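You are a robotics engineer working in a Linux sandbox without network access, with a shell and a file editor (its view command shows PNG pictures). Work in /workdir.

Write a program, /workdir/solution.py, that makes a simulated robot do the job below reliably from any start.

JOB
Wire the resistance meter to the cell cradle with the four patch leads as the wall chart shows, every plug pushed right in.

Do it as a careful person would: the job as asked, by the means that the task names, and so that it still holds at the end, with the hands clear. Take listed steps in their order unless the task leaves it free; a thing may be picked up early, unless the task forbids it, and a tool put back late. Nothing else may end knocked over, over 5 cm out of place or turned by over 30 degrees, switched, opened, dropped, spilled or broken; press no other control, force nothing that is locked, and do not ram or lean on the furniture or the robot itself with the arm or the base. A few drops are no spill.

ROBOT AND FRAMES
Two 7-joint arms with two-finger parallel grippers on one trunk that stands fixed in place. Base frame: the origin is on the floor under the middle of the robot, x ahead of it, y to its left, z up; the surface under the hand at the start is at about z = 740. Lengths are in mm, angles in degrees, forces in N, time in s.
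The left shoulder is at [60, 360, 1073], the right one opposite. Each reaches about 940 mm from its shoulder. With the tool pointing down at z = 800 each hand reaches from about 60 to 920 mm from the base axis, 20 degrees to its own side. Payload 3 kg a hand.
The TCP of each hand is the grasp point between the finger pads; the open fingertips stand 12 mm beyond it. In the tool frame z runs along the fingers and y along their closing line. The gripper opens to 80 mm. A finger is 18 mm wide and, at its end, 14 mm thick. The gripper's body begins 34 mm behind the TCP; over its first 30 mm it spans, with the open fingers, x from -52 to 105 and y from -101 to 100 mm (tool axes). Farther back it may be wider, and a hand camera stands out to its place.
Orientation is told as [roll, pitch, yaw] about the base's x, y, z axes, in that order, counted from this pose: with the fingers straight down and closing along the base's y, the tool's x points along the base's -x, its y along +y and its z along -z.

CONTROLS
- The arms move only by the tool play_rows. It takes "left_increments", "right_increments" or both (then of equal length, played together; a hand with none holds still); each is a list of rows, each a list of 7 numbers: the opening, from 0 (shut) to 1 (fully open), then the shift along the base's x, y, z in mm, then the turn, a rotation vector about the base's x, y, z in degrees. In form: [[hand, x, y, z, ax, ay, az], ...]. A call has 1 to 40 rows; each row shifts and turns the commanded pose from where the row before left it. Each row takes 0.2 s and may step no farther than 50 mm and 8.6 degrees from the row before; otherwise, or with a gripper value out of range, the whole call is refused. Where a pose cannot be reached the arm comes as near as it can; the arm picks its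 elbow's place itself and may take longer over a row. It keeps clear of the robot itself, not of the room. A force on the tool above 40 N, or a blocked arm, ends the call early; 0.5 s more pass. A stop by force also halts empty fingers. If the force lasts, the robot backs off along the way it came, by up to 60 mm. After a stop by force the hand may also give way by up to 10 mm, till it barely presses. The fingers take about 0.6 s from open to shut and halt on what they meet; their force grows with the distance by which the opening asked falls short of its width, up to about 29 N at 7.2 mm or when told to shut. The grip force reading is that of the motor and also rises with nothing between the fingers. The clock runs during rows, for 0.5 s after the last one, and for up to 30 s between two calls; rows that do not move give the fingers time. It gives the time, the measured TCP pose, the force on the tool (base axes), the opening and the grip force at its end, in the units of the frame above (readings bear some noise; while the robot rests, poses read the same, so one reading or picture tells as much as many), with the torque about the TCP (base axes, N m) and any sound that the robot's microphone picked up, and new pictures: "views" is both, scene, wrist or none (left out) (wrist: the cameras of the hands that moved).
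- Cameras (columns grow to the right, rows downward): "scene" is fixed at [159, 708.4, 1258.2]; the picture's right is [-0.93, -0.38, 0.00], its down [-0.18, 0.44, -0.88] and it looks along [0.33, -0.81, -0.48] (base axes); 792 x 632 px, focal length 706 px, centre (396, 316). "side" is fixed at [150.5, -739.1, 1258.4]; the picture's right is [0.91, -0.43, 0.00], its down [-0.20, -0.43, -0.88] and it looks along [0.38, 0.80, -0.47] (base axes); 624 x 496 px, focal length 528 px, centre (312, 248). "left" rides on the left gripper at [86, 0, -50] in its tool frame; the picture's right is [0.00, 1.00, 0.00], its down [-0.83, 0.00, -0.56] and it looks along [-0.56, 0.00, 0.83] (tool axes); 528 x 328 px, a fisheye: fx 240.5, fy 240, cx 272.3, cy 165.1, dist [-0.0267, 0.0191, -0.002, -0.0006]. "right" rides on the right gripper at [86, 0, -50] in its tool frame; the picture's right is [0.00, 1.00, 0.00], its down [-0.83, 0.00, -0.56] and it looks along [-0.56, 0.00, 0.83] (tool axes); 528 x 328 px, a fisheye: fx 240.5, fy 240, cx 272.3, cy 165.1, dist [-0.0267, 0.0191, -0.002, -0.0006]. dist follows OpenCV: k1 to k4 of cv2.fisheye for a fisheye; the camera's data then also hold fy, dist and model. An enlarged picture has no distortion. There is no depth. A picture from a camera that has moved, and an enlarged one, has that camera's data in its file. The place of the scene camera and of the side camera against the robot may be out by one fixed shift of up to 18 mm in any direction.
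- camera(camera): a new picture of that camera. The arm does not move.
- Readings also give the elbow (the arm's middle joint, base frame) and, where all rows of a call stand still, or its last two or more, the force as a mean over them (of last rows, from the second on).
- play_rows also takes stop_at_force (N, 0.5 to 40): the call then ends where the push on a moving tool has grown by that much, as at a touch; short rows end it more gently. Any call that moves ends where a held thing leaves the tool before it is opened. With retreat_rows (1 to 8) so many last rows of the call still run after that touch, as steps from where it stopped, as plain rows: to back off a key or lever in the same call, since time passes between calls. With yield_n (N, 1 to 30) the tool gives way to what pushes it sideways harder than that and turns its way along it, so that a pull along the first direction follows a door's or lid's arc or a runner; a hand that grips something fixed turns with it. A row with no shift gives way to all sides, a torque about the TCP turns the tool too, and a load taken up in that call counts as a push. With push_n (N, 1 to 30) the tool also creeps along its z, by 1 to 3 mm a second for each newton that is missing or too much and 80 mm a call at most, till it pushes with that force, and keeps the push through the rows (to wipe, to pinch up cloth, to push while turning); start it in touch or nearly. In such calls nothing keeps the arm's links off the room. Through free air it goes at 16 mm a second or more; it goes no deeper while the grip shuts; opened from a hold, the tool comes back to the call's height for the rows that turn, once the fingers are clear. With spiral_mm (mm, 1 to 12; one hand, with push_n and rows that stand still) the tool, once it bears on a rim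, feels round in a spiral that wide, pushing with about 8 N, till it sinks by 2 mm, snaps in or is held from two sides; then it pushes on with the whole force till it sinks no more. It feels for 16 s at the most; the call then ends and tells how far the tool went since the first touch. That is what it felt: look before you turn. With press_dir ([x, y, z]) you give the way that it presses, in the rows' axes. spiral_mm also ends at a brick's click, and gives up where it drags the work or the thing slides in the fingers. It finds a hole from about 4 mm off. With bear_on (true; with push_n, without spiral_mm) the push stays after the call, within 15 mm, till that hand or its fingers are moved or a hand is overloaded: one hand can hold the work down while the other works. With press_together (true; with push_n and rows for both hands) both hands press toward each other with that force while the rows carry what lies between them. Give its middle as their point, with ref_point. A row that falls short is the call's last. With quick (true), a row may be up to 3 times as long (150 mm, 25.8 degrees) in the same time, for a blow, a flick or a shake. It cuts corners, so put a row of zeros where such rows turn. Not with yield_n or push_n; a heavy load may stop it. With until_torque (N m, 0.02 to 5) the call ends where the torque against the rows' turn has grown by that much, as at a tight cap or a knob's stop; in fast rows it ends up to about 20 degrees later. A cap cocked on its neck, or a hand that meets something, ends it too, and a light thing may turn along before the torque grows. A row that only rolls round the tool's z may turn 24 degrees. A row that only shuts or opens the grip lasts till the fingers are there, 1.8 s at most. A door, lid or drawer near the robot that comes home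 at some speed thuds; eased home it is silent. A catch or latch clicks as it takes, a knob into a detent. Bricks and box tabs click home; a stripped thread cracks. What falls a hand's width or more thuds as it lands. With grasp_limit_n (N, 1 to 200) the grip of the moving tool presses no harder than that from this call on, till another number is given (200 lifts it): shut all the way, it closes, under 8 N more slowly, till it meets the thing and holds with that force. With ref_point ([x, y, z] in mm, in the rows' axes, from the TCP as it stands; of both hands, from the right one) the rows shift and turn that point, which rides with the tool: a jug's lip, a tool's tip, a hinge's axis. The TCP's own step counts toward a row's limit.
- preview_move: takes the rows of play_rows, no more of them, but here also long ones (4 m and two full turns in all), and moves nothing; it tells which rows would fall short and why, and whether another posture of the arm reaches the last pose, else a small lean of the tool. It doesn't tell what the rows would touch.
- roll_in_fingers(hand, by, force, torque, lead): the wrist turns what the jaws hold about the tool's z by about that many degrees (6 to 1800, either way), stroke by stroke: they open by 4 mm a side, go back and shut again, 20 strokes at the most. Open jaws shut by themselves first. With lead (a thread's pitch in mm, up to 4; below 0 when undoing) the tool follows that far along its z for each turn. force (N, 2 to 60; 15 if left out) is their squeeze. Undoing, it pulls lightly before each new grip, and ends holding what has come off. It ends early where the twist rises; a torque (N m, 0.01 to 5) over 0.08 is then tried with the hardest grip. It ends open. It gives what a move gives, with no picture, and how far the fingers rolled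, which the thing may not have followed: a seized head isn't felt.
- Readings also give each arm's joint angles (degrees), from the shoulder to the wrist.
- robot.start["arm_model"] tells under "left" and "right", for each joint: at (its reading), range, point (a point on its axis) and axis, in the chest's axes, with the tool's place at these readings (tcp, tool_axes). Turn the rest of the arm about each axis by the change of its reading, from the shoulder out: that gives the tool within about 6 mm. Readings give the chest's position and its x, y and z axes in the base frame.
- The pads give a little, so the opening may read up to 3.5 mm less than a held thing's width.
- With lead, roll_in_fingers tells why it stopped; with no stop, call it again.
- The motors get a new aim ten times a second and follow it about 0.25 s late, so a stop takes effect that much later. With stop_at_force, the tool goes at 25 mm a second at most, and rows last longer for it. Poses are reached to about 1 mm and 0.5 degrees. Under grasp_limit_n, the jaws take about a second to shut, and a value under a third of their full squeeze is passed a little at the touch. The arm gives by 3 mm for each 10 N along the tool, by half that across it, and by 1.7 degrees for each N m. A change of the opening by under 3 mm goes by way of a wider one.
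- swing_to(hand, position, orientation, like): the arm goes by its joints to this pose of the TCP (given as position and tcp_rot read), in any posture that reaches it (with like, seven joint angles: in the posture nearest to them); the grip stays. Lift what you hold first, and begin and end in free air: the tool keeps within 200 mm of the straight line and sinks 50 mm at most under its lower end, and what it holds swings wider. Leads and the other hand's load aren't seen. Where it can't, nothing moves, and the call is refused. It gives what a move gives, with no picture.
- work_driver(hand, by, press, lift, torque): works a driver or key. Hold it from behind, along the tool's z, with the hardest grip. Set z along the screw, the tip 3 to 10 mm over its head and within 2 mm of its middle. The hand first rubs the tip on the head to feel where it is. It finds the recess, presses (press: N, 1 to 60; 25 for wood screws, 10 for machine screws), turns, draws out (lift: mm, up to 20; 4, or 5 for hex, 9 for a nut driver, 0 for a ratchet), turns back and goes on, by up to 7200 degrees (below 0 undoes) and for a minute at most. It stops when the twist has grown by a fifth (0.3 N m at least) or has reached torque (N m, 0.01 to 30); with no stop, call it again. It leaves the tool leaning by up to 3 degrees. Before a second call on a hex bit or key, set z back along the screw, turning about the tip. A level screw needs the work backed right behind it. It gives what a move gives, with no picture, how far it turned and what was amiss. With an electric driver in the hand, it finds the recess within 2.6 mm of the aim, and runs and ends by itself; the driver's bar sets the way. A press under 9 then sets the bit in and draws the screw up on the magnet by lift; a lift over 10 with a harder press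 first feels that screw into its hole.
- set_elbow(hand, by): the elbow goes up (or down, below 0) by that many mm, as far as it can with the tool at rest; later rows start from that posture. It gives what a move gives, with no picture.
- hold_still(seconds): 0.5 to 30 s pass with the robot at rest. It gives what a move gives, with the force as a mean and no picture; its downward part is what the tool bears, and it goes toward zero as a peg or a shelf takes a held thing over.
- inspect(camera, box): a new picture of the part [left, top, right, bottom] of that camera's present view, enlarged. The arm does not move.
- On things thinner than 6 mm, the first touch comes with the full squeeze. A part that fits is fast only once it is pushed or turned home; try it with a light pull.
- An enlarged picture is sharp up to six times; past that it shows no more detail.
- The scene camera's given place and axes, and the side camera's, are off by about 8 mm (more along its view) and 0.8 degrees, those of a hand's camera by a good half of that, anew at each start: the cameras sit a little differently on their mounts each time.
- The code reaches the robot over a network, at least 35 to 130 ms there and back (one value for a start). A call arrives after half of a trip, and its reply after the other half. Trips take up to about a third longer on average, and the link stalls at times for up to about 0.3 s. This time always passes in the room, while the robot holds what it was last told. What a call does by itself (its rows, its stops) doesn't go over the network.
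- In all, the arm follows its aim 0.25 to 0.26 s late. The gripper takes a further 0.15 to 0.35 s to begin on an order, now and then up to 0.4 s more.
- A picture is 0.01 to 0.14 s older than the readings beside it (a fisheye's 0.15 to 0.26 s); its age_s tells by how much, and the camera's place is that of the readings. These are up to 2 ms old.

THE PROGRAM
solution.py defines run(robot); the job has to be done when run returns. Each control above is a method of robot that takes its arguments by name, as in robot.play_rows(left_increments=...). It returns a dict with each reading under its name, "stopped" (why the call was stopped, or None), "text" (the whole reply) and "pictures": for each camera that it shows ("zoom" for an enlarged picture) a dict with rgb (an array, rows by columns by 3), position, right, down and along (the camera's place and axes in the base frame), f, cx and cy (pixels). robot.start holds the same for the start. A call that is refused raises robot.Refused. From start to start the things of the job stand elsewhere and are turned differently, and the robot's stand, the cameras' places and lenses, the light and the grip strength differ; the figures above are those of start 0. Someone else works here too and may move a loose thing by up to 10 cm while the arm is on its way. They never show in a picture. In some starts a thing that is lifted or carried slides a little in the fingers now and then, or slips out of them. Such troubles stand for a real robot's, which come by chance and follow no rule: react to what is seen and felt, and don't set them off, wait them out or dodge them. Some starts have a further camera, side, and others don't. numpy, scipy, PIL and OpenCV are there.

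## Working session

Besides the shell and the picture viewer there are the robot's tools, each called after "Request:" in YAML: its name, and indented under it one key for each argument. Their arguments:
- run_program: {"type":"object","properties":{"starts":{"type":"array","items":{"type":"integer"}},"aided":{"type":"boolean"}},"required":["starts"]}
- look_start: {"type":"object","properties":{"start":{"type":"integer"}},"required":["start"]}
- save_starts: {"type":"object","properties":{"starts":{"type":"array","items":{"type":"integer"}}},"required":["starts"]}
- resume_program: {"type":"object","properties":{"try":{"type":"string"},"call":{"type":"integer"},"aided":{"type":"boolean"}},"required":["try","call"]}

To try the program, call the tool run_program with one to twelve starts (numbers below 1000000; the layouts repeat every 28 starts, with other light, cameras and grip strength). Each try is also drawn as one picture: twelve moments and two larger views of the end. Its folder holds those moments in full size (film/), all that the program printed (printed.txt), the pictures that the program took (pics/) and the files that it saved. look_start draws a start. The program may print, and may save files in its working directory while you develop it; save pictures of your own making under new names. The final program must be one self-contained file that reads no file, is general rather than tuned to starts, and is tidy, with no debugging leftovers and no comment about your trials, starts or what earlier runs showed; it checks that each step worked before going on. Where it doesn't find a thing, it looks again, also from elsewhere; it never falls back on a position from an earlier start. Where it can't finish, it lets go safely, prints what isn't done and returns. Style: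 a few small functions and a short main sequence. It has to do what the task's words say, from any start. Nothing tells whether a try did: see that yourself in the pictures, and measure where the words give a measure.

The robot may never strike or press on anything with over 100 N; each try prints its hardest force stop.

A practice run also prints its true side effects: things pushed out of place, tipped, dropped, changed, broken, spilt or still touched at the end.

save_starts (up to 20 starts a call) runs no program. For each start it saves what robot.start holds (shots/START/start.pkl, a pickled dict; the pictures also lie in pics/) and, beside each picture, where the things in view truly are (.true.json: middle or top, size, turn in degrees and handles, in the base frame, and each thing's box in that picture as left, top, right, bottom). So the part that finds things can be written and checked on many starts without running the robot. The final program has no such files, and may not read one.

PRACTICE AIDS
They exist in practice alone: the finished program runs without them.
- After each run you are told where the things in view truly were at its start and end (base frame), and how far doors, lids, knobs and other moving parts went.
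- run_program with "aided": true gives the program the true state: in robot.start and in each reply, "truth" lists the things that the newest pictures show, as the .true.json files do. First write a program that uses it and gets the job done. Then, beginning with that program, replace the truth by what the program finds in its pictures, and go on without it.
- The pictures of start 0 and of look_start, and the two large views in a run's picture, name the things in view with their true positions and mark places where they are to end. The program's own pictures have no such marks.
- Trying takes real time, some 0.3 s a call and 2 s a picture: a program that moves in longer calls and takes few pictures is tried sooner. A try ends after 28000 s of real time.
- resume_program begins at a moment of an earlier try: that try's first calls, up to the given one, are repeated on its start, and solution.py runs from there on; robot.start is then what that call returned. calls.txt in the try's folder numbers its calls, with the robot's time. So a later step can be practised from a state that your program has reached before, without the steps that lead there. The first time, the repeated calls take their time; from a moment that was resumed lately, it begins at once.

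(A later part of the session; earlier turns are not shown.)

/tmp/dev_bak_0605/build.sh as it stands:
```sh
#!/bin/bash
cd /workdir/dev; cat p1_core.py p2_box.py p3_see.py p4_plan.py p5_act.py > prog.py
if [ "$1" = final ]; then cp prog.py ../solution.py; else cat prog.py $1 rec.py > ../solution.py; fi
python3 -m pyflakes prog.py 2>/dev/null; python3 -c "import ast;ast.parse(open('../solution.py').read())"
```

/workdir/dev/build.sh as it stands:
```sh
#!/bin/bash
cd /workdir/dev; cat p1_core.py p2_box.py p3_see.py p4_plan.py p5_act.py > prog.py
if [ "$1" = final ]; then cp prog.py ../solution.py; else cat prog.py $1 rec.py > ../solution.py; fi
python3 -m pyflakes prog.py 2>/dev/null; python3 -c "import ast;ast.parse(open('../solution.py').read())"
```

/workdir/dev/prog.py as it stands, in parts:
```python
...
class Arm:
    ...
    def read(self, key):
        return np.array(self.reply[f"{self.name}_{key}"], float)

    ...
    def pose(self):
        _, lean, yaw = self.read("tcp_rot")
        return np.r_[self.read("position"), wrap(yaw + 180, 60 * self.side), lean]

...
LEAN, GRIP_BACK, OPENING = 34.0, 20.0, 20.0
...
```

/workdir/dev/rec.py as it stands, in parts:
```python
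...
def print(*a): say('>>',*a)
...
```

```bash
cd /workdir/dev; cat p3_see.py
```

```text
# -------------------------------------------------------- bench and leads

CHROMA = {"red": (0.63, 0.03), "yellow": (0.18, 0.64), "blue": (-0.16, -0.39)}
PLUG_HEIGHT = TABLE + 6
PIN_LENGTH, PLUG_LENGTH, CABLE_LENGTH = 16.0, 40.0, 460.0
PLUG_SHAPE = ([-40.1, -40.0, -31.0, -28.0, 0.0], [1.9, 2.7, 3.3, 5.9, 5.9])
MAP_CORNER, MAP_SIZE = np.array([100, -700]), (800, 1400)


def paint(chart, corners, value):
    """Fill the hull of some places on a map of the bench, one cell a mm."""
    cells = np.round(np.asarray(corners)[:, :2] - MAP_CORNER)[:, ::-1].astype(np.int32)
    cv2.fillConvexPoly(chart, cv2.convexHull(np.ascontiguousarray(cells)), value)


def look_up(chart, points):
    cells = np.clip(points[..., :2] - MAP_CORNER, 0, np.subtract(MAP_SIZE, 1)).round().astype(int)
    return chart[cells[..., 0], cells[..., 1]]


class Bench:
    """What is known of the bench: the boxes, the free table top, the plugs set in."""

    def __init__(self):
        self.boxes = {"left": Box("meter", 115, 0, [-1, -1, -1]), "right": Box("cradle", 78, 35, [1, 0, -0.5])}
        self.front, self.left, self.right = 0.0, 700.0, -700.0
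        self.plugged = set()
        self.missed, self.shifted = [], []  # the grasps that failed and the holds used since a plug last went in
        self.snagged = set()  # the leads that would not come along

    def learn_edges(self, left_view, right_view):
        """Find the table's front and left edges, and where the pink parts tray begins."""
        white = cv2.blur(whitened(left_view), (3, 3))
        plain = (white.min(-1) > 0.6) & (white.min(-1) > 0.87 * white.max(-1))
        x, y = np.mgrid[150:450, 50:560]
        table = left_view.sample(np.dstack([x, y, np.full(x.shape, TABLE)]), plain.astype(np.uint8))
        table = cv2.morphologyEx(table, cv2.MORPH_CLOSE, np.ones((31, 9))) > 0
        self.front = np.median([x[~column, 0].max(initial=150) for column in table.T[:250]])
        self.left = np.median([y[0, 200:][~row].min(initial=560) for row in table[-80:, 200:]])
        red, green, blue = cv2.blur(whitened(right_view), (3, 3)).transpose(2, 0, 1)
        pink = (red > 1.35 * green) & (blue > 1.08 * green) & (green > 0.2)
        tray = largest_patch(cv2.morphologyEx(pink.astype(np.uint8), cv2.MORPH_OPEN, np.ones((5, 5))))
        if len(tray) > 300:
            self.right = right_view.on_level(tray, TABLE)[:, 1].max() + 4

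    def holds(self, points, margin=0.0):
        """Whether points are over the free table top."""
        x, y = points[..., 0], points[..., 1]
        back = self.boxes["left"].middle[0] + BOX_DEPTH - 10
        return (x > self.front + margin) & (x < back) & (y < self.left - margin) & (y > self.right + margin)

    def socket(self, hand, colour):
        """How far to the left of its box's middle a lead's socket is."""
        return SOCKET_PLACES[WIRING[colour][hand]]

    def open_sockets(self, hand):
        return np.array(sorted((self.socket(hand, c) for c in WIRING if (hand, c) not in self.plugged), reverse=True))

    def heights(self, margin, coming=None):
        """A map of how high things stand, with a margin all round; as if the coming lead were in."""
        chart = np.zeros(MAP_SIZE, np.float32)
        paint(chart, lattice([100, 900], [-700, self.right]), TABLE + 58)
        meter, cradle = self.boxes.values()
        paint(chart, meter.at([98, 98, 125, 125], [130, -380, -380, 130]), TABLE + 25)
        plugged = self.plugged | {(hand, coming) for hand in self.boxes if coming}
        if coming:
            loop = [box.at([0, -260], self.socket(hand, coming) + 10 * SIDE[hand]) for hand, box in self.boxes.items()]
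            paint(chart, np.concatenate(loop), TABLE + 8)
        for hand, colour in plugged:
            place = self.socket(hand, colour)
            paint(chart, self.boxes[hand].at([0, 0, -45, -45], place + np.array([7, -7, -7, 7])), SOCKET_HEIGHT + 7)
        for box in (meter, cradle):
            paint(chart, box.outline(2), box.top)
        paint(chart, cradle.at([28, 28, 72, 72], [62, -62, -62, 62]), TABLE + 112)
        return cv2.dilate(chart, np.ones((2 * margin + 1,) * 2)) + margin

    def open_top(self, view):
        """The pixels of a view that show the table's top or what lies loose on it."""
        places = view.on_level(np.indices(view.rgb.shape[1::-1]).T, TABLE + 2)
        seen = self.holds(places, 4).astype(np.uint8)
        solids = [np.r_[box.outline(2), box.outline(2, box.top + 1)] for box in self.boxes.values()]
        solids.append(self.boxes["right"].at(*lattice([28, 72], [-62, 62]).T, TABLE + 112))
        for hand, colour in self.plugged:
            inward, aside, up = lattice([0, -45], [-8, 8], [-8, 8]).T
            solids.append(self.boxes[hand].at(inward, self.socket(hand, colour) + aside) + up[:, None] * UP)
        for solid in solids + view.fingertips:
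            if ((solid - view.origin) @ view.axes[:, 2]).min() > 5:
                cv2.fillConvexPoly(seen, cv2.convexHull(view.pixel(solid).round().astype(np.int32)), 0)
        return seen


def colour_masks(view):
    """For each lead, how surely each pixel has its colour; below zero on shiny pins."""
    white = whitened(view)
    chroma, light = white[..., :2] - white[..., 1:], white.max(-1)
    per_mm = view.focal / (view.origin[2] - PLUG_HEIGHT)

    def without_streaks(width):
        return cv2.morphologyEx(light, cv2.MORPH_OPEN, np.ones((int(width * per_mm) | 1,) * 2))

    grey = np.abs(chroma).max(-1) < 0.05 + 0.1 * light
    masks = {"black": np.clip((0.52 - without_streaks(6)) / 0.2, 0, 1) * grey * (light < 0.62)}
    for colour, (a, b) in CHROMA.items():
        along, aside = (chroma @ [[a, -b], [b, a]] / (a * a + b * b)).transpose(2, 0, 1)
        masks[colour] = np.clip((along - 0.22) / 0.4, 0, 1) * (np.abs(aside) < 0.45 * along)
    shine = np.clip((light - without_streaks(7) - 0.1) / 0.25, 0, 1) * (light > 0.62) * (white.min(-1) > 0.7 * light)
    return {colour: np.float32(mask - 0.5 * shine) for colour, mask in masks.items()}


def plug_scores(view, mask, guesses, seated=False):
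    """How well a level plug, lying or in a socket, fits the mask at each guess (x, y of its front, heading)."""
    along, aside = lattice(np.arange(-43.5, -10 if seated else 14), np.arange(-9.5, 10)).T
    inside = np.clip(np.interp(along, *PLUG_SHAPE) - np.abs(aside) + 0.5, 0, 1) * (along < 0)
    pin = (along > 0) & (np.abs(aside) < 2)
    weights = (inside - 0.7 * (1 - inside) * (along < 5) - 3 * pin) / inside.sum()
    height = SOCKET_HEIGHT if seated else PLUG_HEIGHT
    turn = np.exp(1j * np.radians(guesses[:, 2:]))
    flat = guesses[:, :1] + 1j * guesses[:, 1:2] + turn * (along + 1j * aside)
    return view.sample(np.dstack([flat.real, flat.imag, np.full(flat.shape, height)]), mask) @ weights


def on_plug(pose, back):
    """The point on a lying plug's axis that far behind the barrel's front."""
    return np.r_[pose[:2], PLUG_HEIGHT] - back * towards(pose[2])


def match_plug(view, mask, guesses):
    """The best plug pose starting from the guesses, and its score."""
    for size in (2.0, 1.0, 1.0, 0.5, 0.25, 0.0):
        scores = plug_scores(view, mask, guesses)
        best = guesses[scores.argmax()]
        guesses = best + size * lattice([-1, 0, 1], [-1, 0, 1], [-4, -2, 0, 2, 4])
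    return best, scores.max()


def find_plugs(view, mask):
    """All plugs in a lead's mask, as (pose, score)."""
    pixel_size = (view.origin[2] - PLUG_HEIGHT) / view.focal
    thick = cv2.GaussianBlur(mask, (0, 0), 3.5 / pixel_size)
    found = []
    for _ in range(5):
        row, column = np.unravel_index(thick.argmax(), thick.shape)
        if thick[row, column] < 0.55:
            break
        cv2.circle(thick, (int(column), int(row)), int(24 / pixel_size), 0, -1)
        spot = view.on_level([column, row], PLUG_HEIGHT)
        guesses = np.array([[*(spot + ahead * towards(heading))[:2], heading]
                            for heading in range(-180, 180, 10) for ahead in range(4, 25, 4)])
        first = match_plug(view, mask, guesses)
        second = match_plug(view, mask, guesses[np.abs(wrap(guesses[:, 2] - first[0][2])) > 120])
        pose, score = max(first, second, key=lambda plug: plug[1])
        if score > 0.65:
            found.append((pose, score))
    return found


def cheapest_way(cost, first, last):
    """The cells of the cheapest way between two cells of a cost map."""
    number = np.arange(cost.size).reshape(cost.shape)
    pairs = [(number[1:], number[:-1], 1), (number[:, 1:], number[:, :-1], 1),
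             (number[1:, 1:], number[:-1, :-1], 1.41), (number[1:, :-1], number[:-1, 1:], 1.41)]
    one, other, length = (np.concatenate([np.broadcast_to(pair[i], pair[0].shape).ravel() for pair in pairs])
                          for i in range(3))
    graph = coo_matrix((length * (cost.flat[one] + cost.flat[other]), (one, other)), (cost.size,) * 2)
    _, before = dijkstra(graph, False, number[tuple(last)], return_predecessors=True)
    way = [number[tuple(first)]]
    while before[way[-1]] >= 0:
        way.append(before[way[-1]])
    return np.column_stack(np.unravel_index(way, cost.shape))


def lengths_along(points):
    return np.r_[0, np.linalg.norm(np.diff(points, axis=0), axis=1).cumsum()][:len(points)]


class Lead:
    """A lead as seen: its loose plugs by the hand they are for, and its cable from left to right."""

    def __init__(self, colour, ends, plugs, cable, covered):
        self.colour, self.ends, self.plugs, self.cable, self.covered = colour, ends, plugs, cable, covered

    def lies_under(self, other):
        return self.covered[other.colour] > max(other.covered[self.colour], 0.15)

    def body(self):
        """Points along the lead: x, y, the radius and how far it stands above the table."""
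        parts = [np.c_[self.cable[:, :2], np.full(len(self.cable), 2.0), self.cable[:, 2] + 2 - TABLE]]
        for pose in self.plugs.values():
            for back in range(-16, 41, 2):
                radius = 6 if 0 <= back <= 28 else 3
                parts.append([[*on_plug(pose, back)[:2], radius, radius + 6]])
        return np.concatenate(parts)


class Sight:
    """The leads as some views show them."""

    def __init__(self, views, bench):
        self.bench, self.views = bench, views
        self.seen = [bench.open_top(view) for view in views]
        self.masks = [colour_masks(view) for view in views]
        x, y = np.mgrid[bench.front - 40:bench.boxes["left"].middle[0] + 110:2, -560:600:2]
        self.grid = np.dstack([x, y, np.full(x.shape, TABLE + 2)])
        distances = [np.where(view.sample(self.grid, seen), np.linalg.norm(self.grid - view.origin, axis=-1), np.inf)
                     for view, seen in zip(views, self.seen)]
        self.hidden, nearest = np.isinf(distances).all(0), np.argmin(distances, axis=0)
        self.from_above = {colour: ~self.hidden * nearest.choose([view.sample(self.grid, masks[colour])
                           for view, masks in zip(views, self.masks)]) for colour in WIRING}

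    def plugs(self, colour):
        """The poses of a lead's loose plugs, the surest first."""
        found = [plug for view, masks, seen in zip(self.views, self.masks, self.seen)
                 for plug in find_plugs(view, masks[colour] * seen)]
        poses = []
        for pose, _ in sorted(found, key=lambda plug: -plug[1]):
            if all(np.linalg.norm(on_plug(pose, 14) - on_plug(other, 14)) > 20 for other in poses):
                poses.append(pose)
        return poses

    def nearest_first(self, point):
        """The views with their masks, by their distance from a point."""
        return sorted(zip(self.views, self.masks), key=lambda pair: np.linalg.norm(pair[0].origin - point))

    def sticks_out(self, hand, colour):
        """How far a plug in its socket stands from being right in; None if there is none."""
        box, place = self.bench.boxes[hand], self.bench.socket(hand, colour)
        outs, asides, turns = lattice(np.arange(-6, 18, 0.5), np.arange(-4, 5), [-5, 0, 5]).T
        guesses = np.c_[box.at(-outs, place + asides)[:, :2], box.heading + turns]
        for view, masks in self.nearest_first(box.middle):
            scores = plug_scores(view, masks[colour], guesses, seated=True)
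            if scores.max() > 0.35:
                return outs[scores.argmax()]
        return None

    def cable(self, colour, first, last):
        """The course of a cable between two places, straight where it is hidden; and how much each lead covers it."""
        own, some = self.from_above[colour], np.max(list(self.from_above.values()), axis=0)
        cost = np.minimum(np.interp(own, [0.15, 0.4, 0.8], [30, 3, 1]), np.interp(some, [0.15, 0.5], [30, 5]))
        ends = np.clip((np.array([first, last]) - self.grid[0, 0])[:, :2] / 2, 0, np.subtract(own.shape, 1))
        way = tuple(cheapest_way(np.where(self.hidden, 4, cost), *ends.round().astype(int)).T)
        covered = {other: np.maximum((mask - own)[way] - 0.3, 0).sum() for other, mask in self.from_above.items()}
        return cv2.blur(self.grid[way], (1, 7), borderType=cv2.BORDER_REPLICATE), covered

    def lead(self, colour):
        """A lead with as many of its loose plugs as are to be seen, and its cable if all are."""
        ends = [hand for hand in SIDE if (hand, colour) not in self.bench.plugged]
        poses = sorted(self.plugs(colour)[:len(ends)], key=lambda pose: -pose[1])
        if len(poses) < len(ends):
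            return Lead(colour, ends, {nearer_hand(pose): pose for pose in poses}, np.zeros((0, 3)), dict.fromkeys(WIRING, 0))
        plugs = dict(zip(ends, poses))
        tails = [on_plug(plugs[hand], PLUG_LENGTH) if hand in plugs
                 else box.at(-PLUG_LENGTH, self.bench.socket(hand, colour)) for hand, box in self.bench.boxes.items()]
        cable, covered = self.cable(colour, *(self.at_height(tail, TABLE + 2) for tail in tails))
        rises = [np.interp(away, [0, 25] if hand in plugs else [30, 190], [tail[2], TABLE + 2])
                 for hand, tail, away in zip(SIDE, tails, (lengths_along(cable), lengths_along(cable[::-1])[::-1]))]
        return Lead(colour, ends, plugs, np.array([*map(self.at_height, cable, np.max(rises, axis=0))]), covered)

    def at_height(self, point, height):
        """The place at this height that lies on the same line of sight as the point."""
        eye = self.nearest_first(point)[0][0].origin
        return eye + (point - eye) * (height - eye[2]) / (point[2] - eye[2])
```

```bash
cd /workdir/dev; cat p4_plan.py
```

```text
# ---------------------------------------------------------------- planning

LEAN, GRIP_BACK, OPENING = 34.0, 20.0, 20.0
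THICK, THIN = 12.0, 4.0  # the width of a barrel, and of a pin or a cable
HAND_BLOCKS = (  # x, y and z spans in the tool's frame
    ((-26, 26), (-102, 102), (-50, -34)), ((-32, 32), (-102, 102), (-105, -50)),
    ((-52, -26), (-45, 45), (-105, -34)), ((26, 106), (-25, 25), (-100, -36)),
    ((-50, 50), (-50, 50), (-220, -105)), ((-40, 40), (50, 92), (-165, -105)),
    ((-10, 10), (-40, 40), (-34, -8)), ((-9, 9), (-25, 25), (-8, 12)),
)
HAND = np.concatenate([lattice(*(np.linspace(a, b, int(b - a) // 12 + 2) for a, b in block))
                       for block in HAND_BLOCKS])
# The hand's way in laying a hanging lead down: how far from the plug and how high, in lengths of lead.
LAYING = np.array([[0.08, 0.9], [0.3, 0.82], [0.6, 0.66], [0.8, 0.45], [0.94, 0.21], [1.01, 0.0]])


def hand_fits(pose, heights):
    points = pose[:3] + HAND @ tool_axes(*pose[3:]).T
    return bool((points[:, 2] > look_up(heights, points)).all())


def above(pose, height):
    return pose + [0, 0, height, 0, 0]


def from_shoulder(pose, side):
    """The wrist's place as seen from the shoulder."""
    return pose[:3] - 210 * tool_axes(*pose[3:])[:, 2] - SHOULDER * [1, side, 1]


def off_shoulder(pose):
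    """The pose, moved ahead if it is too close to a shoulder for the arm to fold."""
    least = np.interp(pose[2], [815, 900], [np.interp(pose[4], [0, LEAN], [305, 245]), 310])
    ahead, aside, up = from_shoulder(pose, np.sign(pose[1]))
    return pose + [max(np.sqrt(max(least ** 2 - aside ** 2 - up ** 2, 0)) - ahead, 0), 0, 0, 0, 0]


def in_range(pose, hand):
    return -45 < SIDE[hand] * pose[3] < 165 and np.linalg.norm(from_shoulder(pose, SIDE[hand])) < 760


def route(start, goal, bench):
    """Poses that lead from start to the goal or over it, no higher than needed to clear everything."""
    heights = bench.heights(10)
    for level in (TABLE, TABLE + 90, TABLE + 150):
        first, last = (np.r_[pose[:2], max(pose[2], level), pose[3:]] for pose in (start, goal))
        change = last - first
        count = int(max(np.linalg.norm(change[:3]) / 38, np.hypot(*change[3:]) / 7.8)) + 2
        way = [off_shoulder(pose) for pose in np.linspace(first, last, count)]
        if all(hand_fits(pose, heights) for pose in way[1:]):
            break
    return way


def grasp_pose(point, heading, lean, gap):
    """The pose in which the fingertips end that far above the table."""
    tips = 12 * np.cos(np.radians(lean)) + 9 * abs(np.sin(np.radians(lean)))
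    return np.r_[point[:2], TABLE + tips + gap, heading, lean]


def finger_room(pose, others, half_width=OPENING / 2 + 14):
    """How far the fingertips stay from the other leads as they close."""
    offset = others[:, :2] - pose[:2]
    along = np.abs(offset @ towards(pose[3])[:2]) - 9
    across = np.abs(offset @ towards(pose[3] + 90)[:2]) - half_width
    return (np.hypot(np.maximum(along, 0), np.maximum(across, 0)) - others[:, 2]).min(initial=100)


def caught_at(lead, box):
    """How far behind the box's face a cable passes its feet, on each hand's side."""
    offset = lead.cable - box.middle
    inward, leftward = offset @ towards(box.heading), offset @ towards(box.heading + 90)
    return {hand: inward[(np.abs(side * leftward - BOX_HALF_WIDTH + 6) < 3) & (inward < BOX_DEPTH)].max(initial=-100)
            for hand, side in SIDE.items()}


class Hold:
    """A way to take hold of a lead, that far along it from the plug that is to be moved."""

    def __init__(self, colour, hand, pose, width, plug=None, length=0.0, turned=0.0):
        self.colour, self.hand, self.pose, self.width = colour, hand, pose, width
        self.plug, self.length, self.turned, self.opening = plug, length, turned, OPENING

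    def kind(self):
        return self.colour, self.hand, self.width, self.length > PLUG_LENGTH

    def swept(self, distance):
        """This hold, made that much nearer to the robot: the far finger sweeps the plug along as it closes."""
        hold, across = copy(self), towards(self.pose[3] + 90)
        hold.pose = self.pose - np.r_[distance * np.sign(across[0]) * across, 0, 0]
        hold.opening = OPENING + 2 * distance
        return hold

    def room(self, others):
        return finger_room(self.pose, others, self.opening / 2 + 14)


class Planner:
    """Chooses grasps and places for one lead among the others.

    A step that it offers is the name of a method of Job with its arguments.
    """

    def __init__(self, bench, lead, leads):
        self.bench, self.lead = bench, lead
        self.others = np.concatenate([other.body() for other in leads if other is not lead])
        self.tall = self.others[self.others[:, 3] > 6]
        self.buried = any(len(other.ends) == 2 and lead.lies_under(other) for other in leads)
        self.heights = bench.heights(4)

    def usable(self, pose, hand, heights):
        raised = above(pose, 45)
        return (in_range(pose, hand) and SIDE[hand] * pose[1] > -130 and off_shoulder(raised)[0] < raised[0] + 10
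                and self.bench.holds(pose, 3) and hand_fits(pose, heights))

    def fitted(self, hold, heights):
        """The hold, swept no farther than is needed for the hand to clear the boxes; None if it cannot."""
        holds = map(hold.swept, (0, 6, 12, 20, 28) if hold.width == THICK else (0,))
        return next((hold for hold in holds if self.usable(hold.pose, hold.hand, heights)), None)

    def untried(self, hold):
        return all(np.abs(hold.pose - pose)[[0, 1, 3, 4]].max() > 6 for pose in self.bench.missed)

    def plugging_hold(self, end, plug, heights):
        """The hold from which a lying plug can be pushed into its socket, or None."""
        if plug is None:
            return None
        pose = grasp_pose(on_plug(plug, GRIP_BACK), wrap(plug[2], 60 * SIDE[end]), LEAN, 1.2)
        return self.fitted(Hold(self.lead.colour, end, pose, THICK, plug), heights)

    def in_reach(self, heights):
        """The holds for plugging in, by the end, as far as the hand has room for them."""
        holds = {end: self.plugging_hold(end, self.lead.plugs.get(end), heights) for end in self.lead.ends}
        return {end: hold for end, hold in holds.items() if hold}

    def holds_at(self, point, direction, width, heights):
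        """The holds that close across the lead at a point."""
        hand = nearer_hand(point)
        turned = 180 * (abs(wrap(direction - 70 * SIDE[hand])) > 90)
        leans, gap = ((15, 30, 0, -15, 8), 1.2) if width == THICK else ((0, 15, -15, 8), 0.2)
        poses = [grasp_pose(point, wrap(direction + turned, 60 * SIDE[hand]), lean, gap) for lean in leans]
        holds = [self.fitted(Hold(self.lead.colour, hand, pose, width, turned=turned), heights) for pose in poses]
        return sorted(filter(None, holds), key=lambda hold: hold.opening)

    def plug_holds(self, end, width, heights):
        """Holds on a plug's barrel or its pin; the fingertips stay above cables that lie beside it."""
        plug = self.lead.plugs.get(end)
        for back in () if plug is None else (13, 5, 22) if width == THICK else (-10,):
            for hold in self.holds_at(on_plug(plug, back), plug[2], width, heights):
                if hold.room(self.tall) > 1 and finger_room(hold.pose, self.others, 2) > 0:
                    hold.pose = hold.pose if hold.room(self.others) > 2 else above(hold.pose, 2)
                    hold.plug, hold.length = plug, back
                    yield hold

    def cable_holds(self, end):
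        cable = self.lead.cable[::SIDE[end]]
        lengths = PLUG_LENGTH + lengths_along(cable)
        for i in range(8, len(cable) - 8, 10):
            if lengths[i] < 400 and cable[i, 2] < TABLE + 4:
                for hold in self.holds_at(cable[i], heading_of(cable[i - 6] - cable[i + 6]), THIN, self.heights)[:1]:
                    hold.length = lengths[i]
                    if hold.room(self.others) > 3:
                        yield hold

    def holds(self, end):
        """The holds by which this plug can be moved: its barrel, the other plug's barrel, or its pin.

        A lead is not lifted whole from under a loose one, which it would carry off.
        """
        yield from self.plug_holds(end, THICK, self.heights)
        for hold in () if self.buried else self.plug_holds(OTHER[end], THICK, self.heights):
            hold.length, hold.turned = CABLE_LENGTH + 2 * PLUG_LENGTH - hold.length, 180 - hold.turned
            yield hold
        yield from self.plug_holds(end, THIN, self.heights)

    def can_be_lifted(self, heights):
        return any(hold for end in self.lead.plugs for hold in self.plug_holds(end, THICK, heights))

    def tail(self, end):
        """Where the cable leaves this end's plug; None if that is not seen."""
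        if end in self.lead.plugs:
            return on_plug(self.lead.plugs[end], PLUG_LENGTH)
        if end not in self.lead.ends:
            return self.bench.boxes[end].at(-PLUG_LENGTH - 30, self.bench.socket(end, self.lead.colour))
        return None

    def pull(self, end, points, length):
        """How far the other end is drawn along while a place that far from this plug goes by the points.

        Below zero, it is the slack that is left.
        """
        tail, free = self.tail(OTHER[end]), CABLE_LENGTH + PLUG_LENGTH - length
        if tail is None or free < 0:
            return 0.0
        return np.linalg.norm(np.array(points)[:, :3] - tail, axis=1).max() - 0.93 * free

    def laying_cost(self, end, hold, spot, way):
        """What speaks against laying a plug at a spot: leads close by, a drag, a bent cable, the table's edge."""
        exact, loose = hold.length < PLUG_LENGTH, OTHER[end] in self.lead.ends
        barrel, other, pull = on_plug(spot, GRIP_BACK), self.tail(OTHER[end]), self.pull(end, way, hold.length)
        if pull > 0 and not loose:
            return np.inf
        natural = 90 * SIDE[end] if other is None or hold.length > CABLE_LENGTH else heading_of(barrel - other)
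        grasp = np.r_[barrel, spot[2]]
        wants = [(grasp, self.others, 10, 6), (grasp, self.tall, 15, 3)] if exact else [
            (grasp, self.others, 30, 1.5), (grasp, self.tall, 40, 2), (way[-1], self.others, 12, 3), (way[-1], self.tall, 20, 3)]
        cost = sum(weight * max(room - finger_room(pose, things), 0) for pose, things, room, weight in wants)
        cost += max(0.6 * pull, -0.15 * pull * loose) + 0.4 * abs(wrap(spot[2] - natural))
        return cost + 0.03 * np.linalg.norm(way[-1][:2] - hold.pose[:2]) + 0.3 * abs(self.bench.front + 85 - spot[0])

    def laying(self, end, hold, stretch):
        """The hand's way that lifts this plug clear and lays it down in a free place, or None.

        High up, the hand tips forward so as to reach across.
        """
        side, bench, length = SIDE[end], self.bench, hold.length
        exact, choices = length < PLUG_LENGTH, []
        steps = [(length, 40 if exact else length + 35), (length, 0)]
        if length > 100:
            steps = [(40, min(length + 35, 520)), *(length * LAYING * [stretch, 1])]
        for spot in lattice(np.arange(bench.front + (25 if exact else 65), bench.boxes[end].middle[0] - 50, 10),
                            side * np.arange(0, 440, 15), side * np.array([100, 90, 80, 60, 35, 10])):
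            heading = wrap(spot[2] + hold.turned, 60 * SIDE[hold.hand])
            way = [np.r_[on_plug(spot, back)[:2], hold.pose[2] + up, heading, hold.pose[4] - max(up - 100, 0) / 9.5]
                   for back, up in steps]
            if bench.holds(on_plug(spot, -PIN_LENGTH), 20 if exact else 35) and bench.holds(way[-1], 25 if exact else 42):
                choices.append((self.laying_cost(end, hold, spot, way), spot, way))
        later, now = bench.heights(20 if exact else 30), bench.heights(10)
        for cost, spot, way in sorted(choices, key=lambda choice: choice[0]):
            if (cost < np.inf and in_range(way[0], hold.hand) and self.usable(way[-1], hold.hand, now)
                    and self.plugging_hold(end, spot, later)):
                return way
        return None

    def shifting(self, end, holds=None):
        """Steps that bring this plug to a free place."""
        fresh = (hold for hold in holds or self.holds(end) if self.bench.shifted.count(hold.kind()) < 2)
        for hold in islice(filter(self.untried, fresh), 12):
            way = self.laying(end, hold, 1.0) or self.laying(end, hold, 0.9)
            if way:
                yield "shift_plug", hold, way

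    def unhooking(self):
        """Steps that free the cable from behind or under a box's feet, by the plug nearest to them first."""
        box = max(self.bench.boxes.values(), key=lambda box: max(caught_at(self.lead, box).values()))
        depths = caught_at(self.lead, box)
        least = -10 if self.lead.colour in self.bench.snagged else np.inf if self.bench.plugged else 7
        ends = [end for end in self.lead.plugs if depths[end] > max(least, max(depths.values()) - 8)]
        for end in sorted(ends, key=lambda end: np.linalg.norm(self.lead.plugs[end][:2] - box.middle[:2])):
            holds = (hold for hold in chain(self.holds(end), self.cable_holds(end)) if hold.length < 150)
            for _, hold, way in self.shifting(end, holds):
                if hold.hand == end:
                    yield "unhook", box, hold, way

    def plugging(self):
        """Steps towards plugging this lead in, once both ends can be taken; the end that drags the other least first."""
        def drag(end):
            before = self.bench.boxes[end].at(-110, self.bench.socket(end, self.lead.colour))
            return self.pull(end, [before], GRIP_BACK)

        holds = {end: hold for end, hold in self.in_reach(self.heights).items()
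                 if hold.room(self.others) > 0.5 and self.untried(hold)}
        shifts = [next(self.shifting(end), None) for end in self.lead.ends if end not in holds]
        yield from sorted(filter(None, shifts), key=lambda step: -step[1].length)
        if not shifts:
            yield "plug_in", holds[min(holds, key=drag)]
        if len(self.lead.ends) == 1:
            yield "unplug", OTHER[self.lead.ends[0]], self.lead.colour

    def urgency(self, planners):
        """Sorts the leads: the one begun, then those that lie handy and leave the others so."""
        after = self.bench.heights(4, self.lead.colour)
        others = [other for other in planners if other is not self]
        cut_off = sum(other.can_be_lifted(self.heights) and not other.can_be_lifted(after) for other in others)
        covered = sum(len(other.in_reach(self.heights)) - len(other.in_reach(after)) for other in others)
        holds = self.in_reach(self.heights).values()
        handy = len(holds) + 0.6 * sum(hold.room(self.others) > 0.5 for hold in holds)
        return len(self.lead.ends), cut_off, 0.5 * covered - handy


def next_steps(bench, leads):
    """What could be done next, the best first."""
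    planners = [Planner(bench, lead, leads) for lead in leads if lead.ends]
    planners = sorted(planners, key=lambda planner: planner.urgency(planners))
    for offer in (Planner.unhooking, Planner.plugging):
        for planner in planners:
            yield from offer(planner)
    for planner in planners:
        for end in planner.lead.ends:
            yield from planner.shifting(end, planner.cable_holds(end))
```

```bash
cd /workdir/dev; cat -n p5_act.py
```

```text
     1	
     2	
     3	# ------------------------------------------------------------------ acting
     4	
     5	WIDE_BOX, FACE_BOX, HOVER_BOX = (112, 10, 432, 230), (132, 0, 412, 170), (182, 100, 362, 280)
     6	SURVEY_POSES = ((405, 200, 1000, 0, 14), (420, 290, 1030, 20, 16), (430, 150, 1060, 0, 14))
     7	SURVEY_JOINTS = (32, -33, -10, 163, -21, 38, -136)
     8	FACE_POSES = ((-135, 0, 845, 0, 34), (-105, -90, 830, 35, 45), (-110, 50, 830, -25, 25), (-110, 0, 802, 0, 34))
     9	HELD_HEIGHT = SOCKET_HEIGHT + 10  # of the TCP, when the plug in the fingers is level with the sockets
    10	
    11	
    12	class Job:
    13	    """The two arms at the bench."""
    14	
    15	    def __init__(self, robot):
    16	        self.bench = Bench()
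    17	        self.arms = {hand: Arm(robot, hand) for hand in SIDE}
    18	        self.calibrated, self.pushes = False, 0
    19	        self.doubted = set()  # the boxes that may have moved
    20	        self.bottomed = set()  # the plugs that a further push took no deeper
    21	
    22	    def travel(self, arm, goal, step=40, **options):
    23	        """Go to a pose over whatever is in the way, and come down on it with care."""
    24	        way, goal = route(arm.aim, goal, self.bench), off_shoulder(goal)
    25	        reached = arm.move(*way, step=step, **options)
    26	        if reached and way[-1][2] > goal[2] + 1:
    27	            reached = arm.move(goal, stop_at_force=8)
    28	        if not reached:
    29	            raise Trouble(f"the {arm.name} hand did not get to {np.round(goal[:3])}")
    30	
    31	    def work_with(self, hand):
    32	        """Move the other arm well off to its own side, and give this one."""
    33	        other = self.arms[OTHER[hand]]
    34	        goal = np.array([400, 610 * other.side, 950, 60 * other.side, 20], float)
    35	        if np.linalg.norm(other.aim - goal) > 10:
    36	            other.move(*route(other.aim, goal, self.bench), rest=0)
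    37	        return self.arms[hand]
    38	
    39	    def look_down(self, arm, attempt=0):
    40	        """Take a hand to where it sees its half of the table."""
    41	        goal = np.multiply(SURVEY_POSES[attempt % len(SURVEY_POSES)], [1, arm.side, 1, arm.side, 1])
    42	        if self.calibrated:
    43	            goal[0] += max(self.bench.boxes["left"].middle[0] - 485, 0)
    44	        arm.opening = 80
    45	        if np.linalg.norm(arm.aim - goal) > 10:
    46	            known = all(box.middle is not None for box in self.bench.boxes.values())
    47	            if not arm.move(*(route(arm.aim, goal, self.bench) if known else [goal])):
    48	                arm.heave()
    49	            if arm.aim[2] > TABLE + 190:
    50	                arm.untwist(goal, SURVEY_JOINTS)
    51	
    52	    def stand_back(self, attempt=0):
    53	        """Raise both hands clear of the work, the one nearer the middle first."""
    54	        for arm in sorted(self.arms.values(), key=lambda arm: arm.side * arm.aim[1]):
    55	            self.look_down(arm, attempt)
    56	
    57	    def overview(self, attempt):
    58	        self.stand_back(attempt)
    59	        return [arm.look(WIDE_BOX) for arm in self.arms.values()]
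    60	
    61	    def spot_cradle(self):
    62	        """Place the cradle roughly; gives the views of the table."""
    63	        for attempt in range(3):
    64	            views = self.overview(attempt)
    65	            if any(spot_cradle(view, self.bench.boxes["right"]) for view in views[::-1]):
    66	                return views
    67	        raise Trouble("the cell cradle is not to be seen")
    68	
    69	    def spot_meter(self):
    70	        """Place the meter roughly; it is looked for to the left of the cradle."""
    71	        (meter, cradle), arm = self.bench.boxes.values(), self.arms["left"]
    72	        self.stand_back()
    73	        for leftward in (250, 150, 350):
    74	            arm.move([max(cradle.middle[0] - 130, 345), cradle.middle[1] + leftward, 900, 0, LEAN])
    75	            if spot_meter(arm.look(FACE_BOX), meter):
    76	                return
    77	        raise Trouble("the meter is not to be seen")
    78	
    79	    def sight_sockets(self, hand, wanted):
    80	        """Look at a box's open sockets from several sides, till that many views have shown them."""
    81	        arm, box, sightings = self.work_with(hand), self.bench.boxes[hand], []
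    82	        for inward, aside, height, turn, lean in 2 * FACE_POSES:
    83	            pose = np.r_[box.at(inward, arm.side * aside, height), box.heading + arm.side * turn, lean]
    84	            arm.move(*route(arm.aim, pose, self.bench), rest=3)
    85	            view = arm.look(FACE_BOX)
    86	            pixels = find_sockets(view, box, self.bench.open_sockets(hand))
    87	            sightings += [] if pixels is None else [(view, pixels)]
    88	            if len(sightings) == wanted:
    89	                return sightings
    90	        raise Trouble(f"the sockets of the {box.name} are not to be made out")
    91	
    92	    def calibrate(self):
    93	        """Find both boxes, calibrating the hand cameras on their sockets, and the table's edges."""
    94	        views = self.spot_cradle()
    95	        self.spot_meter()
    96	        for hand, box in self.bench.boxes.items():
    97	            if fit_mount(self.arms[hand], box, self.sight_sockets(hand, 4)) > 1.5:
    98	                raise Trouble(f"the {box.name} moved while it was looked at")
    99	        self.bench.learn_edges(*(View(view.picture, arm.mount) for view, arm in zip(views, self.arms.values())))
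   100	        self.calibrated = True
   101	
   102	    def find_again(self):
   103	        """Find the boxes that may have moved."""
   104	        for hand, spot in (("right", self.spot_cradle), ("left", self.spot_meter)):
   105	            if self.bench.boxes[hand] in self.doubted:
   106	                spot()
   107	                if len(self.bench.open_sockets(hand)):
   108	                    self.sight_sockets(hand, 2)
   109	                self.doubted.remove(self.bench.boxes[hand])
   110	
   111	    def touch(self, arm, box, pose):
   112	        """From a pose close in front of a box, set the fingertips against it; it may move from then on."""
   113	        arm.opening = 3
   114	        self.doubted.add(box)
   115	        self.travel(arm, pose)
   116	        if arm.shift(34 * towards(box.heading), step=2, stop_at_force=3):
   117	            raise Trouble(f"the {box.name} is not where it was")
   118	
   119	    def back_cradle(self):
   120	        """Slide the cradle back to the rail that the meter stands against, so that it cannot give way."""
   121	        meter, cradle = self.bench.boxes.values()
   122	        inward = towards(meter.heading)
   123	        left, right = np.maximum((meter.middle - cradle.at(0, [90, -90])) @ inward, 0)
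   124	        if max(left, right) < 5 or self.pushes == 3 or len(self.bench.open_sockets("right")) < 4:
   125	            return False
   126	        self.pushes += 1
   127	        arm = self.work_with("right")
   128	        aside = 70 * (left - right) / (left + right)
   129	        self.touch(arm, cradle, np.r_[cradle.at(-40, aside, TABLE + 42), cradle.heading, LEAN])
   130	        for _ in range(12):
   131	            before = arm.pose[:3]
   132	            arm.press(inward, 20, rest=8)
   133	            if (arm.pose[:3] - before) @ inward < 0.7:
   134	                break
   135	        arm.shift(-45 * inward, step=15)
   136	        return True
   137	
   138	    def take(self, hold):
   139	        """Look closely at the place of a hold, go down on it and close the fingers; on thin things only lightly."""
   140	        arm, pose = self.work_with(hold.hand), hold.pose
   141	        self.bench.missed.append(pose)
   142	        arm.opening = max(hold.opening, 60)
   143	        self.travel(arm, above(pose, 55))
   144	        if hold.plug is not None and pose[4] >= 0:
   145	            near = [plug for plug in Sight([arm.look(HOVER_BOX)], self.bench).plugs(hold.colour)
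   146	                    if np.linalg.norm(plug[:2] - hold.plug[:2]) < 10 and abs(wrap(plug[2] - hold.plug[2])) < 15]
   147	            if not near:
   148	                raise Trouble(f"the {hold.colour} plug is not where it was")
   149	            turn = wrap(near[0][2] - hold.plug[2])
   150	            offset = Rotation.from_euler("z", turn, degrees=True).apply(pose[:3] - on_plug(hold.plug, 0))
   151	            pose = np.r_[on_plug(near[0], 0) + offset, pose[3] + turn, pose[4]]
   152	        arm.opening = hold.opening
   153	        if arm.settle(above(pose, 15)):
   154	            arm.shift([0, 0, pose[2] - arm.pose[2]], step=1.5, stop_at_force=5)
   155	        if arm.pose[2] > pose[2] + 3:
   156	            raise Trouble(f"the fingers were stopped above the {hold.colour} lead")
   157	        arm.grip(max(hold.width - 4, 2))
   158	        if not arm.holds(hold.width):
   159	            raise Trouble(f"the fingers closed to {arm.read('finger_gap')} mm on the {hold.colour} lead")
   160	        if hold.width == THICK:
   161	            arm.grip(0)
   162	        self.bench.missed.pop()
   163	        arm.taken_at = pose
   164	        return arm
   165	
   166	    def carry(self, arm, hold, goal):
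   167	        """Lift what the hand holds and take it slowly to a pose; ends if the lead catches."""
   168	        self.bench.snagged.add(hold.colour)
   169	        arm.move(off_shoulder(above(arm.aim, max(TABLE + 60 - arm.aim[2], 0))), stop_at_force=6, rest=0)
   170	        self.travel(arm, goal, stop_at_force=6, rest=3)
   171	        if not arm.holds(hold.width):
   172	            arm.taken_at = None
   173	            raise Trouble(f"the {hold.colour} lead slipped out of the fingers")
   174	        self.bench.snagged.remove(hold.colour)
   175	
   176	    def put_down(self, arm, pose):
   177	        arm.move(above(pose, 15), stop_at_force=6, rest=0)
   178	        arm.move(above(pose, 1), step=3, stop_at_force=4)
   179	        arm.grip(OPENING)
   180	        arm.taken_at = None
   181	        arm.shift([0, 0, 50], step=20, rest=0)
   182	
   183	    def lay_down(self, arm, hold, way):
   184	        """Lift a lead till its plug hangs clear and lay it out; let go only with that plug on the table.
   185	
   186	        A whole lead is first drawn out from under the others, towards the hand's own side.
   187	        """
   188	        whole = hold.length > CABLE_LENGTH
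   189	        for _ in range(3):
   190	            self.carry(arm, hold, np.r_[way[0][0], 330 * arm.side, way[0][2:]] if whole else way[0])
   191	            arm.move(*map(off_shoulder, way[:-1]), above(way[-1], 30), step=15)
   192	            if not whole:
   193	                break
   194	            watcher = self.arms[OTHER[arm.name]]
   195	            self.look_down(watcher)
   196	            plugs = Sight([watcher.look(WIDE_BOX)], self.bench).plugs(hold.colour)
   197	            if any(np.linalg.norm(plug[:2] - arm.aim[:2]) > 100 for plug in plugs):
   198	                break
   199	            self.work_with(arm.name)
   200	        self.put_down(arm, way[-1])
   201	
   202	    def shift_plug(self, hold, way):
   203	        arm = self.take(hold)
   204	        self.bench.shifted.append(hold.kind())
   205	        self.lay_down(arm, hold, way)
   206	
   207	    def unhook(self, box, hold, way):
   208	        """Tip a box back against its rail with one hand; the other draws the cable out from under its feet."""
   209	        arm, helper, inward = self.take(hold), self.arms[OTHER[hold.hand]], towards(box.heading)
   210	        self.bench.shifted.append(hold.kind())
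   211	        place = box.at(box.lever - 36, 49 * helper.side, TABLE + 109)
   212	        self.touch(helper, box, np.r_[place, box.heading + 90 * helper.side, -8])
   213	        freed = helper.shift(21 * inward + 15 * UP, step=2, stop_at_force=33)
   214	        front = off_shoulder(np.r_[box.middle[0] - 200, above(arm.aim, 30)[1:]])
   215	        freed = freed and arm.move(arm.aim + [-15, 0, 14, 0, 0], front, stop_at_force=6)
   216	        helper.move(place, step=2)
   217	        self.work_with(arm.name)
   218	        if not freed:
   219	            raise Trouble(f"the {hold.colour} lead is caught under the {box.name}")
   220	        self.lay_down(arm, hold, way)
   221	
   222	    def push_home(self, arm, box, socket):
   223	        """Feel the held plug into its socket and push, level and harder if it sticks; true if it snapped home."""
   224	        inward = towards(box.heading)
   225	        arm.press(inward, 16, spiral_mm=7)
   226	        print("push", box.name, "snap" in arm.reply["text"], round((socket - arm.pose[:3]) @ inward - GRIP_BACK, 1))
   227	        if "snap" in arm.reply["text"]:
   228	            return True
   229	        if (socket - arm.pose[:3]) @ inward > GRIP_BACK + PIN_LENGTH - 5:
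   230	            arm.shift(-50 * inward, step=5)
   231	            raise Trouble(f"a plug does not go into the {box.name}")
   232	        arm.move(np.r_[arm.aim[:2], HELD_HEIGHT, box.heading, LEAN], step=2, stop_at_force=25)
   233	        arm.press(inward, 24, rest=15)
   234	        return False
   235	
   236	    def withdraw(self, arm, box):
   237	        """Let go of a plug and rise with the hand upright, so that a lead lying across the fingers slides off."""
   238	        inward = towards(box.heading)
   239	        arm.shift(-2 * inward, rest=0)
   240	        arm.grip(OPENING)
   241	        arm.taken_at = None
   242	        upright = off_shoulder(np.r_[arm.aim[:3] - 70 * inward + 80 * UP, box.heading, 0])
   243	        arm.shift(-25 * inward + 40 * UP, stop_at_force=5, rest=0)
   244	        for _ in range(3):
   245	            if arm.move(upright, above(upright, 110), stop_at_force=5, rest=0):
   246	                break
   247	            arm.opening = 80
   248	
   249	    def plug_in(self, hold):
   250	        """Take a plug and bring it down close in front of its socket, so that it sweeps no cable along."""
   251	        box, place = self.bench.boxes[hold.hand], self.bench.socket(hold.hand, hold.colour)
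   252	        arm, inward = self.take(hold), towards(box.heading)
   253	        self.carry(arm, hold, np.r_[box.at(-110, place, HELD_HEIGHT + 35), box.heading, LEAN])
   254	        socket = find_socket(arm.look(FACE_BOX), box, place)
   255	        if socket is None:
   256	            self.doubted.add(box)
   257	            raise Trouble(f"the {box.name} is not where it was")
   258	        ready = np.r_[(socket - (GRIP_BACK + PIN_LENGTH + 8) * inward)[:2], HELD_HEIGHT, box.heading, LEAN]
   259	        if not (arm.move(above(ready, 35), stop_at_force=6, rest=0) and arm.settle(ready)):
   260	            raise Trouble(f"the {hold.colour} plug is held up in front of the {box.name}")
   261	        snapped = self.push_home(arm, box, socket)
   262	        self.withdraw(arm, box)
   263	        self.bench.plugged.add((hold.hand, hold.colour))
   264	        self.bench.missed, self.bench.shifted = [], []
   265	        if not snapped:
   266	            self.press_again(hold.hand, hold.colour, 3)
   267	
   268	    def take_plugged(self, hand, colour, out):
   269	        """Take hold of a plug that sticks in its socket."""
   270	        arm, box = self.work_with(hand), self.bench.boxes[hand]
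   271	        pose = np.r_[box.at(-GRIP_BACK - out, self.bench.socket(hand, colour), HELD_HEIGHT), box.heading, LEAN]
   272	        arm.opening = OPENING
   273	        self.travel(arm, above(pose, 40) - np.r_[25 * towards(box.heading), 0, 0])
   274	        if arm.settle(pose):
   275	            arm.grip(0)
   276	        if arm.read("finger_gap") < THIN + 1:
   277	            self.bench.plugged.remove((hand, colour))
   278	        if not arm.holds(THICK):
   279	            raise Trouble(f"the fingers missed the {colour} plug in the {box.name}")
   280	        return arm, box
   281	
   282	    def press_again(self, hand, colour, out):
   283	        """Take a plug in its socket anew and push, till it goes in no farther."""
   284	        for out in (out, 3, 3):
   285	            arm, box = self.take_plugged(hand, colour, out)
   286	            inward, before = towards(box.heading), arm.pose[:3]
   287	            arm.press(inward, 24, rest=15)
   288	            sunk = (arm.pose[:3] - before) @ inward
   289	            print("push again", sunk)
   290	            self.withdraw(arm, box)
   291	            if sunk < 1.5:
   292	                self.bottomed.add((hand, colour))
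   293	                return
   294	
   295	    def unplug(self, hand, colour):
   296	        """Take a plug out again and lay it down, so that the whole lead can be lifted."""
   297	        arm, box = self.take_plugged(hand, colour, 0)
   298	        self.bench.plugged.remove((hand, colour))
   299	        arm.shift(-40 * towards(box.heading), step=5)
   300	        arm.taken_at = grasp_pose(box.at(-150, 130 * arm.side), box.heading + 50 * arm.side, LEAN, 3)
   301	        self.let_go()
   302	
   303	    def let_go(self):
   304	        """Lay back whatever a hand still holds, and lift the hands clear."""
   305	        for arm in self.arms.values():
   306	            if arm.taken_at is not None:
   307	                arm.move(*route(arm.aim, above(arm.taken_at, 45), self.bench), stop_at_force=10)
   308	                self.put_down(arm, arm.taken_at)
   309	            elif arm.aim[2] < HELD_HEIGHT + 15:
   310	                arm.grip(max(arm.opening, OPENING))
   311	                arm.shift([0, 0, 50], step=20)
   312	
   313	    def check_cradle(self, view):
   314	        cradle = self.bench.boxes["right"]
   315	        seen = copy(cradle)
   316	        if spot_cradle(view, seen) and np.linalg.norm(seen.middle - cradle.middle) > 9:
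   317	            self.doubted.add(cradle)
   318	            raise Trouble("the cradle has been moved")
   319	        print("cell", round(np.linalg.norm(seen.middle - cradle.middle), 1))
   320	
   321	    def survey(self):
   322	        """The leads as they lie now, and how far the set plugs stand out; looks again if a plug is not seen."""
   323	        views = []
   324	        for attempt in range(3):
   325	            views += self.overview(attempt)
   326	            self.check_cradle(views[1])
   327	            sight = Sight(views, self.bench)
   328	            outs = {plug: sight.sticks_out(*plug) for plug in self.bench.plugged}
   329	            print("outs", outs)
   330	            leads = [sight.lead(colour) for colour in WIRING]
   331	            if None not in outs.values() and all(len(lead.plugs) == len(lead.ends) for lead in leads):
   332	                break
   333	        if None in outs.values():
   334	            self.bench.plugged = {plug for plug, out in outs.items() if out is not None}
   335	            raise Trouble("a plug has come out")
   336	        return leads, outs
   337	
   338	    def work(self):
   339	        """Look, and do the next thing that is needed; true if nothing is."""
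   340	        if not self.calibrated:
   341	            self.calibrate()
   342	        self.find_again()
   343	        if self.back_cradle():
   344	            return False
   345	        leads, outs = self.survey()
   346	        for plug, out in outs.items():
   347	            if out > (4.5 if plug in self.bottomed else 2):
   348	                self.press_again(*plug, out)
   349	                return False
   350	        if not any(lead.ends for lead in leads):
   351	            return True
   352	        step, *arguments = next(next_steps(self.bench, leads), [None])
   353	        if step is None:
   354	            self.bench.missed, self.bench.shifted = [], []
   355	            raise Trouble("no lead can be taken")
   356	        getattr(self, step)(*arguments)
   357	        return False
   358	
   359	
   360	def run(robot):
   361	    job = Job(robot)
   362	    for _ in range(60):
   363	        try:
   364	            if job.work():
   365	                return
   366	        except (Trouble, robot.Refused) as trouble:
   367	            print(trouble)
   368	            job.let_go()
   369	    job.stand_back()
   370	    print("Not done:", [(job.bench.boxes[hand].name, colour) for hand in SIDE for colour in WIRING
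   371	                        if (hand, colour) not in job.bench.plugged])
```

```bash
cd /workdir/dev; mkdir -p old7; cp p*.py old7/; cat > /tmp/e.py <<'EOF'
import re
s=open('p5_act.py').read()
for line in [
 '''        print("push", box.name, "snap" in arm.reply["text"], round((socket - arm.pose[:3]) @ inward - GRIP_BACK, 1))\n''',
 '''            print("push again", sunk)\n''',
 '''        print("cell", round(np.linalg.norm(seen.middle - cradle.middle), 1))\n''',
 '''            print("outs", outs)\n''']:
    assert s.count(line)==1
    s=s.replace(line,'')
open('p5_act.py','w').write(s)
EOF
python3 /tmp/e.py; ./build.sh; grep -n "print(" prog.py; cat rec.py; cat lg.sh; awk 'length>120' prog.py | wc -l
```

```text
1237:            print(trouble)
1240:    print("Not done:", [(job.bench.boxes[hand].name, colour) for hand in SIDE for colour in WIRING


# ---- development recorder (not part of the final program)
import pickle as _pk, time as _tm, builtins as _bi
_LOG=open('log.txt','w')
def say(*a): _bi.print(*a,file=_LOG,flush=True)
def print(*a): say('>>',*a)
class Rec:
    def __init__(s,robot):
        s._r=robot; s.start=robot.start; s.Refused=robot.Refused; s.items=[]; s.n=0; s.last=robot.start; s.tag=''; s.truth=robot.start.get('truth'); s.job=None
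    def __getattr__(s,name):
        f=getattr(s._r,name)
        def call(**k):
            import sys
            fr=sys._getframe(1); st=[]
            while fr and fr.f_code.co_name!='run': st.append(fr.f_code.co_name); fr=fr.f_back
            st='<'.join([x for x in st if x not in('move','shift','look','call','<lambda>','<listcomp>','<genexpr>','work','wrapped','press','settle')][:3])
            r=f(**k); s.n+=1
            if 'left_position' in r: s.last=r
            if r.get('truth'): s.truth=r['truth']
            if r.get('pictures'):
                s.items.append(dict(n=s.n,tag=s.tag,st=st,cam=k.get('camera'),box=k.get('box'),pic=list(r['pictures'].values())[0],truth=r.get('truth'),state=state(s.job),last={a:b for a,b in s.last.items() if a not in('pictures','truth','text','arm_model')}))
                say(f'#{s.n} pic {k.get("camera")} {st}')
            elif 'left_position' in r:
                for h in('left','right'):
                    if h+'_increments' in k or k.get('hand')==h or name=='hold_still':
                        ro=r[h+'_tcp_rot']; hd=[x for x in r['text'].split('\n') if 'heard' in x]
                        say(f"#{s.n} t{r['t']:.0f} {h[0]} {r[h+'_position']} h{(ro[2]+360)%360-180:.0f} l{ro[1]:.0f} F{np.round(r.get(h+'_mean force',r[h+'_wrist_force'])).astype(int).tolist()} g{r[h+'_finger_gap']} q{np.round(r[h+'_joint angles']).astype(int).tolist()} e{r[h+'_elbow'][2]:.0f} {st}".replace(', ',','),hd or '',('STOP '+r['stopped'].split('):')[-1].replace('the force on the tool','F')[:60]) if r['stopped'] else '')
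            elif name=='preview_move' and 'every row' not in r['text']: say(f'#{s.n} preview',r['text'][:200])
            return r
        return call
    def save(s): _pk.dump(s.items,open('log.pkl','wb'))
def state(j):
    if j is None: return None
    b=j.bench
    return dict(mounts={h:a.mount.copy() for h,a in j.arms.items()},boxes={h:(None if x.middle is None else x.middle.copy(),x.heading) for h,x in b.boxes.items()},edges=(b.front,b.left,b.right),plugged=set(b.plugged))
def _fmt(x):
    if isinstance(x,np.ndarray) and x.ndim==2: return _fmt(list(x))
    if isinstance(x,np.ndarray): return str(np.round(x).astype(int).tolist())
    if isinstance(x,Hold): return f'hold({x.colour},{x.hand},{_fmt(x.pose)},s={x.length:.0f},o{x.opening:.0f})'
    if isinstance(x,Planner): return x.lead.colour
    if isinstance(x,(Arm,Box)): return x.name
    if isinstance(x,list): return _fmt(x[0])+'..'+_fmt(x[-1])
    return str(x)
def _trace(name):
    f=getattr(Job,name)
    def wrapped(self,*a,**k):
        R=self.arms['left'].robot; R.job=self; say(f'== #{R.n}',name,*map(_fmt,a)); return f(self,*a,**k)
    setattr(Job,name,wrapped)
for _n in('nudge','touch','plug_in','shift_plug','unhook','let_go','unplug','press_again'):
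    if hasattr(Job,_n): _trace(_n)
_run=run
def run(robot):
    r=Rec(robot)
    try: _run(r)
    except BaseException:
        import traceback; say(traceback.format_exc()); raise
    finally: r.save()
_ji=Job.__init__
def _jinit(self,robot):
    _ji(self,robot); robot.job=self
Job.__init__=_jinit
#!/bin/bash
# lg.sh RUN : steps of a run
grep -E '^(==|>>|Trace|  File|[A-Za-z]*Error)' /workdir/runs/$1/log.txt | grep -v -E '>> (outs|cell|push .* True)|let_go' | sed -e 's/, /,/g' -e 's/^== //' -e 's/hold//' -e 's/\.\.\[.*\]$//' | cut -c1-130
4
```

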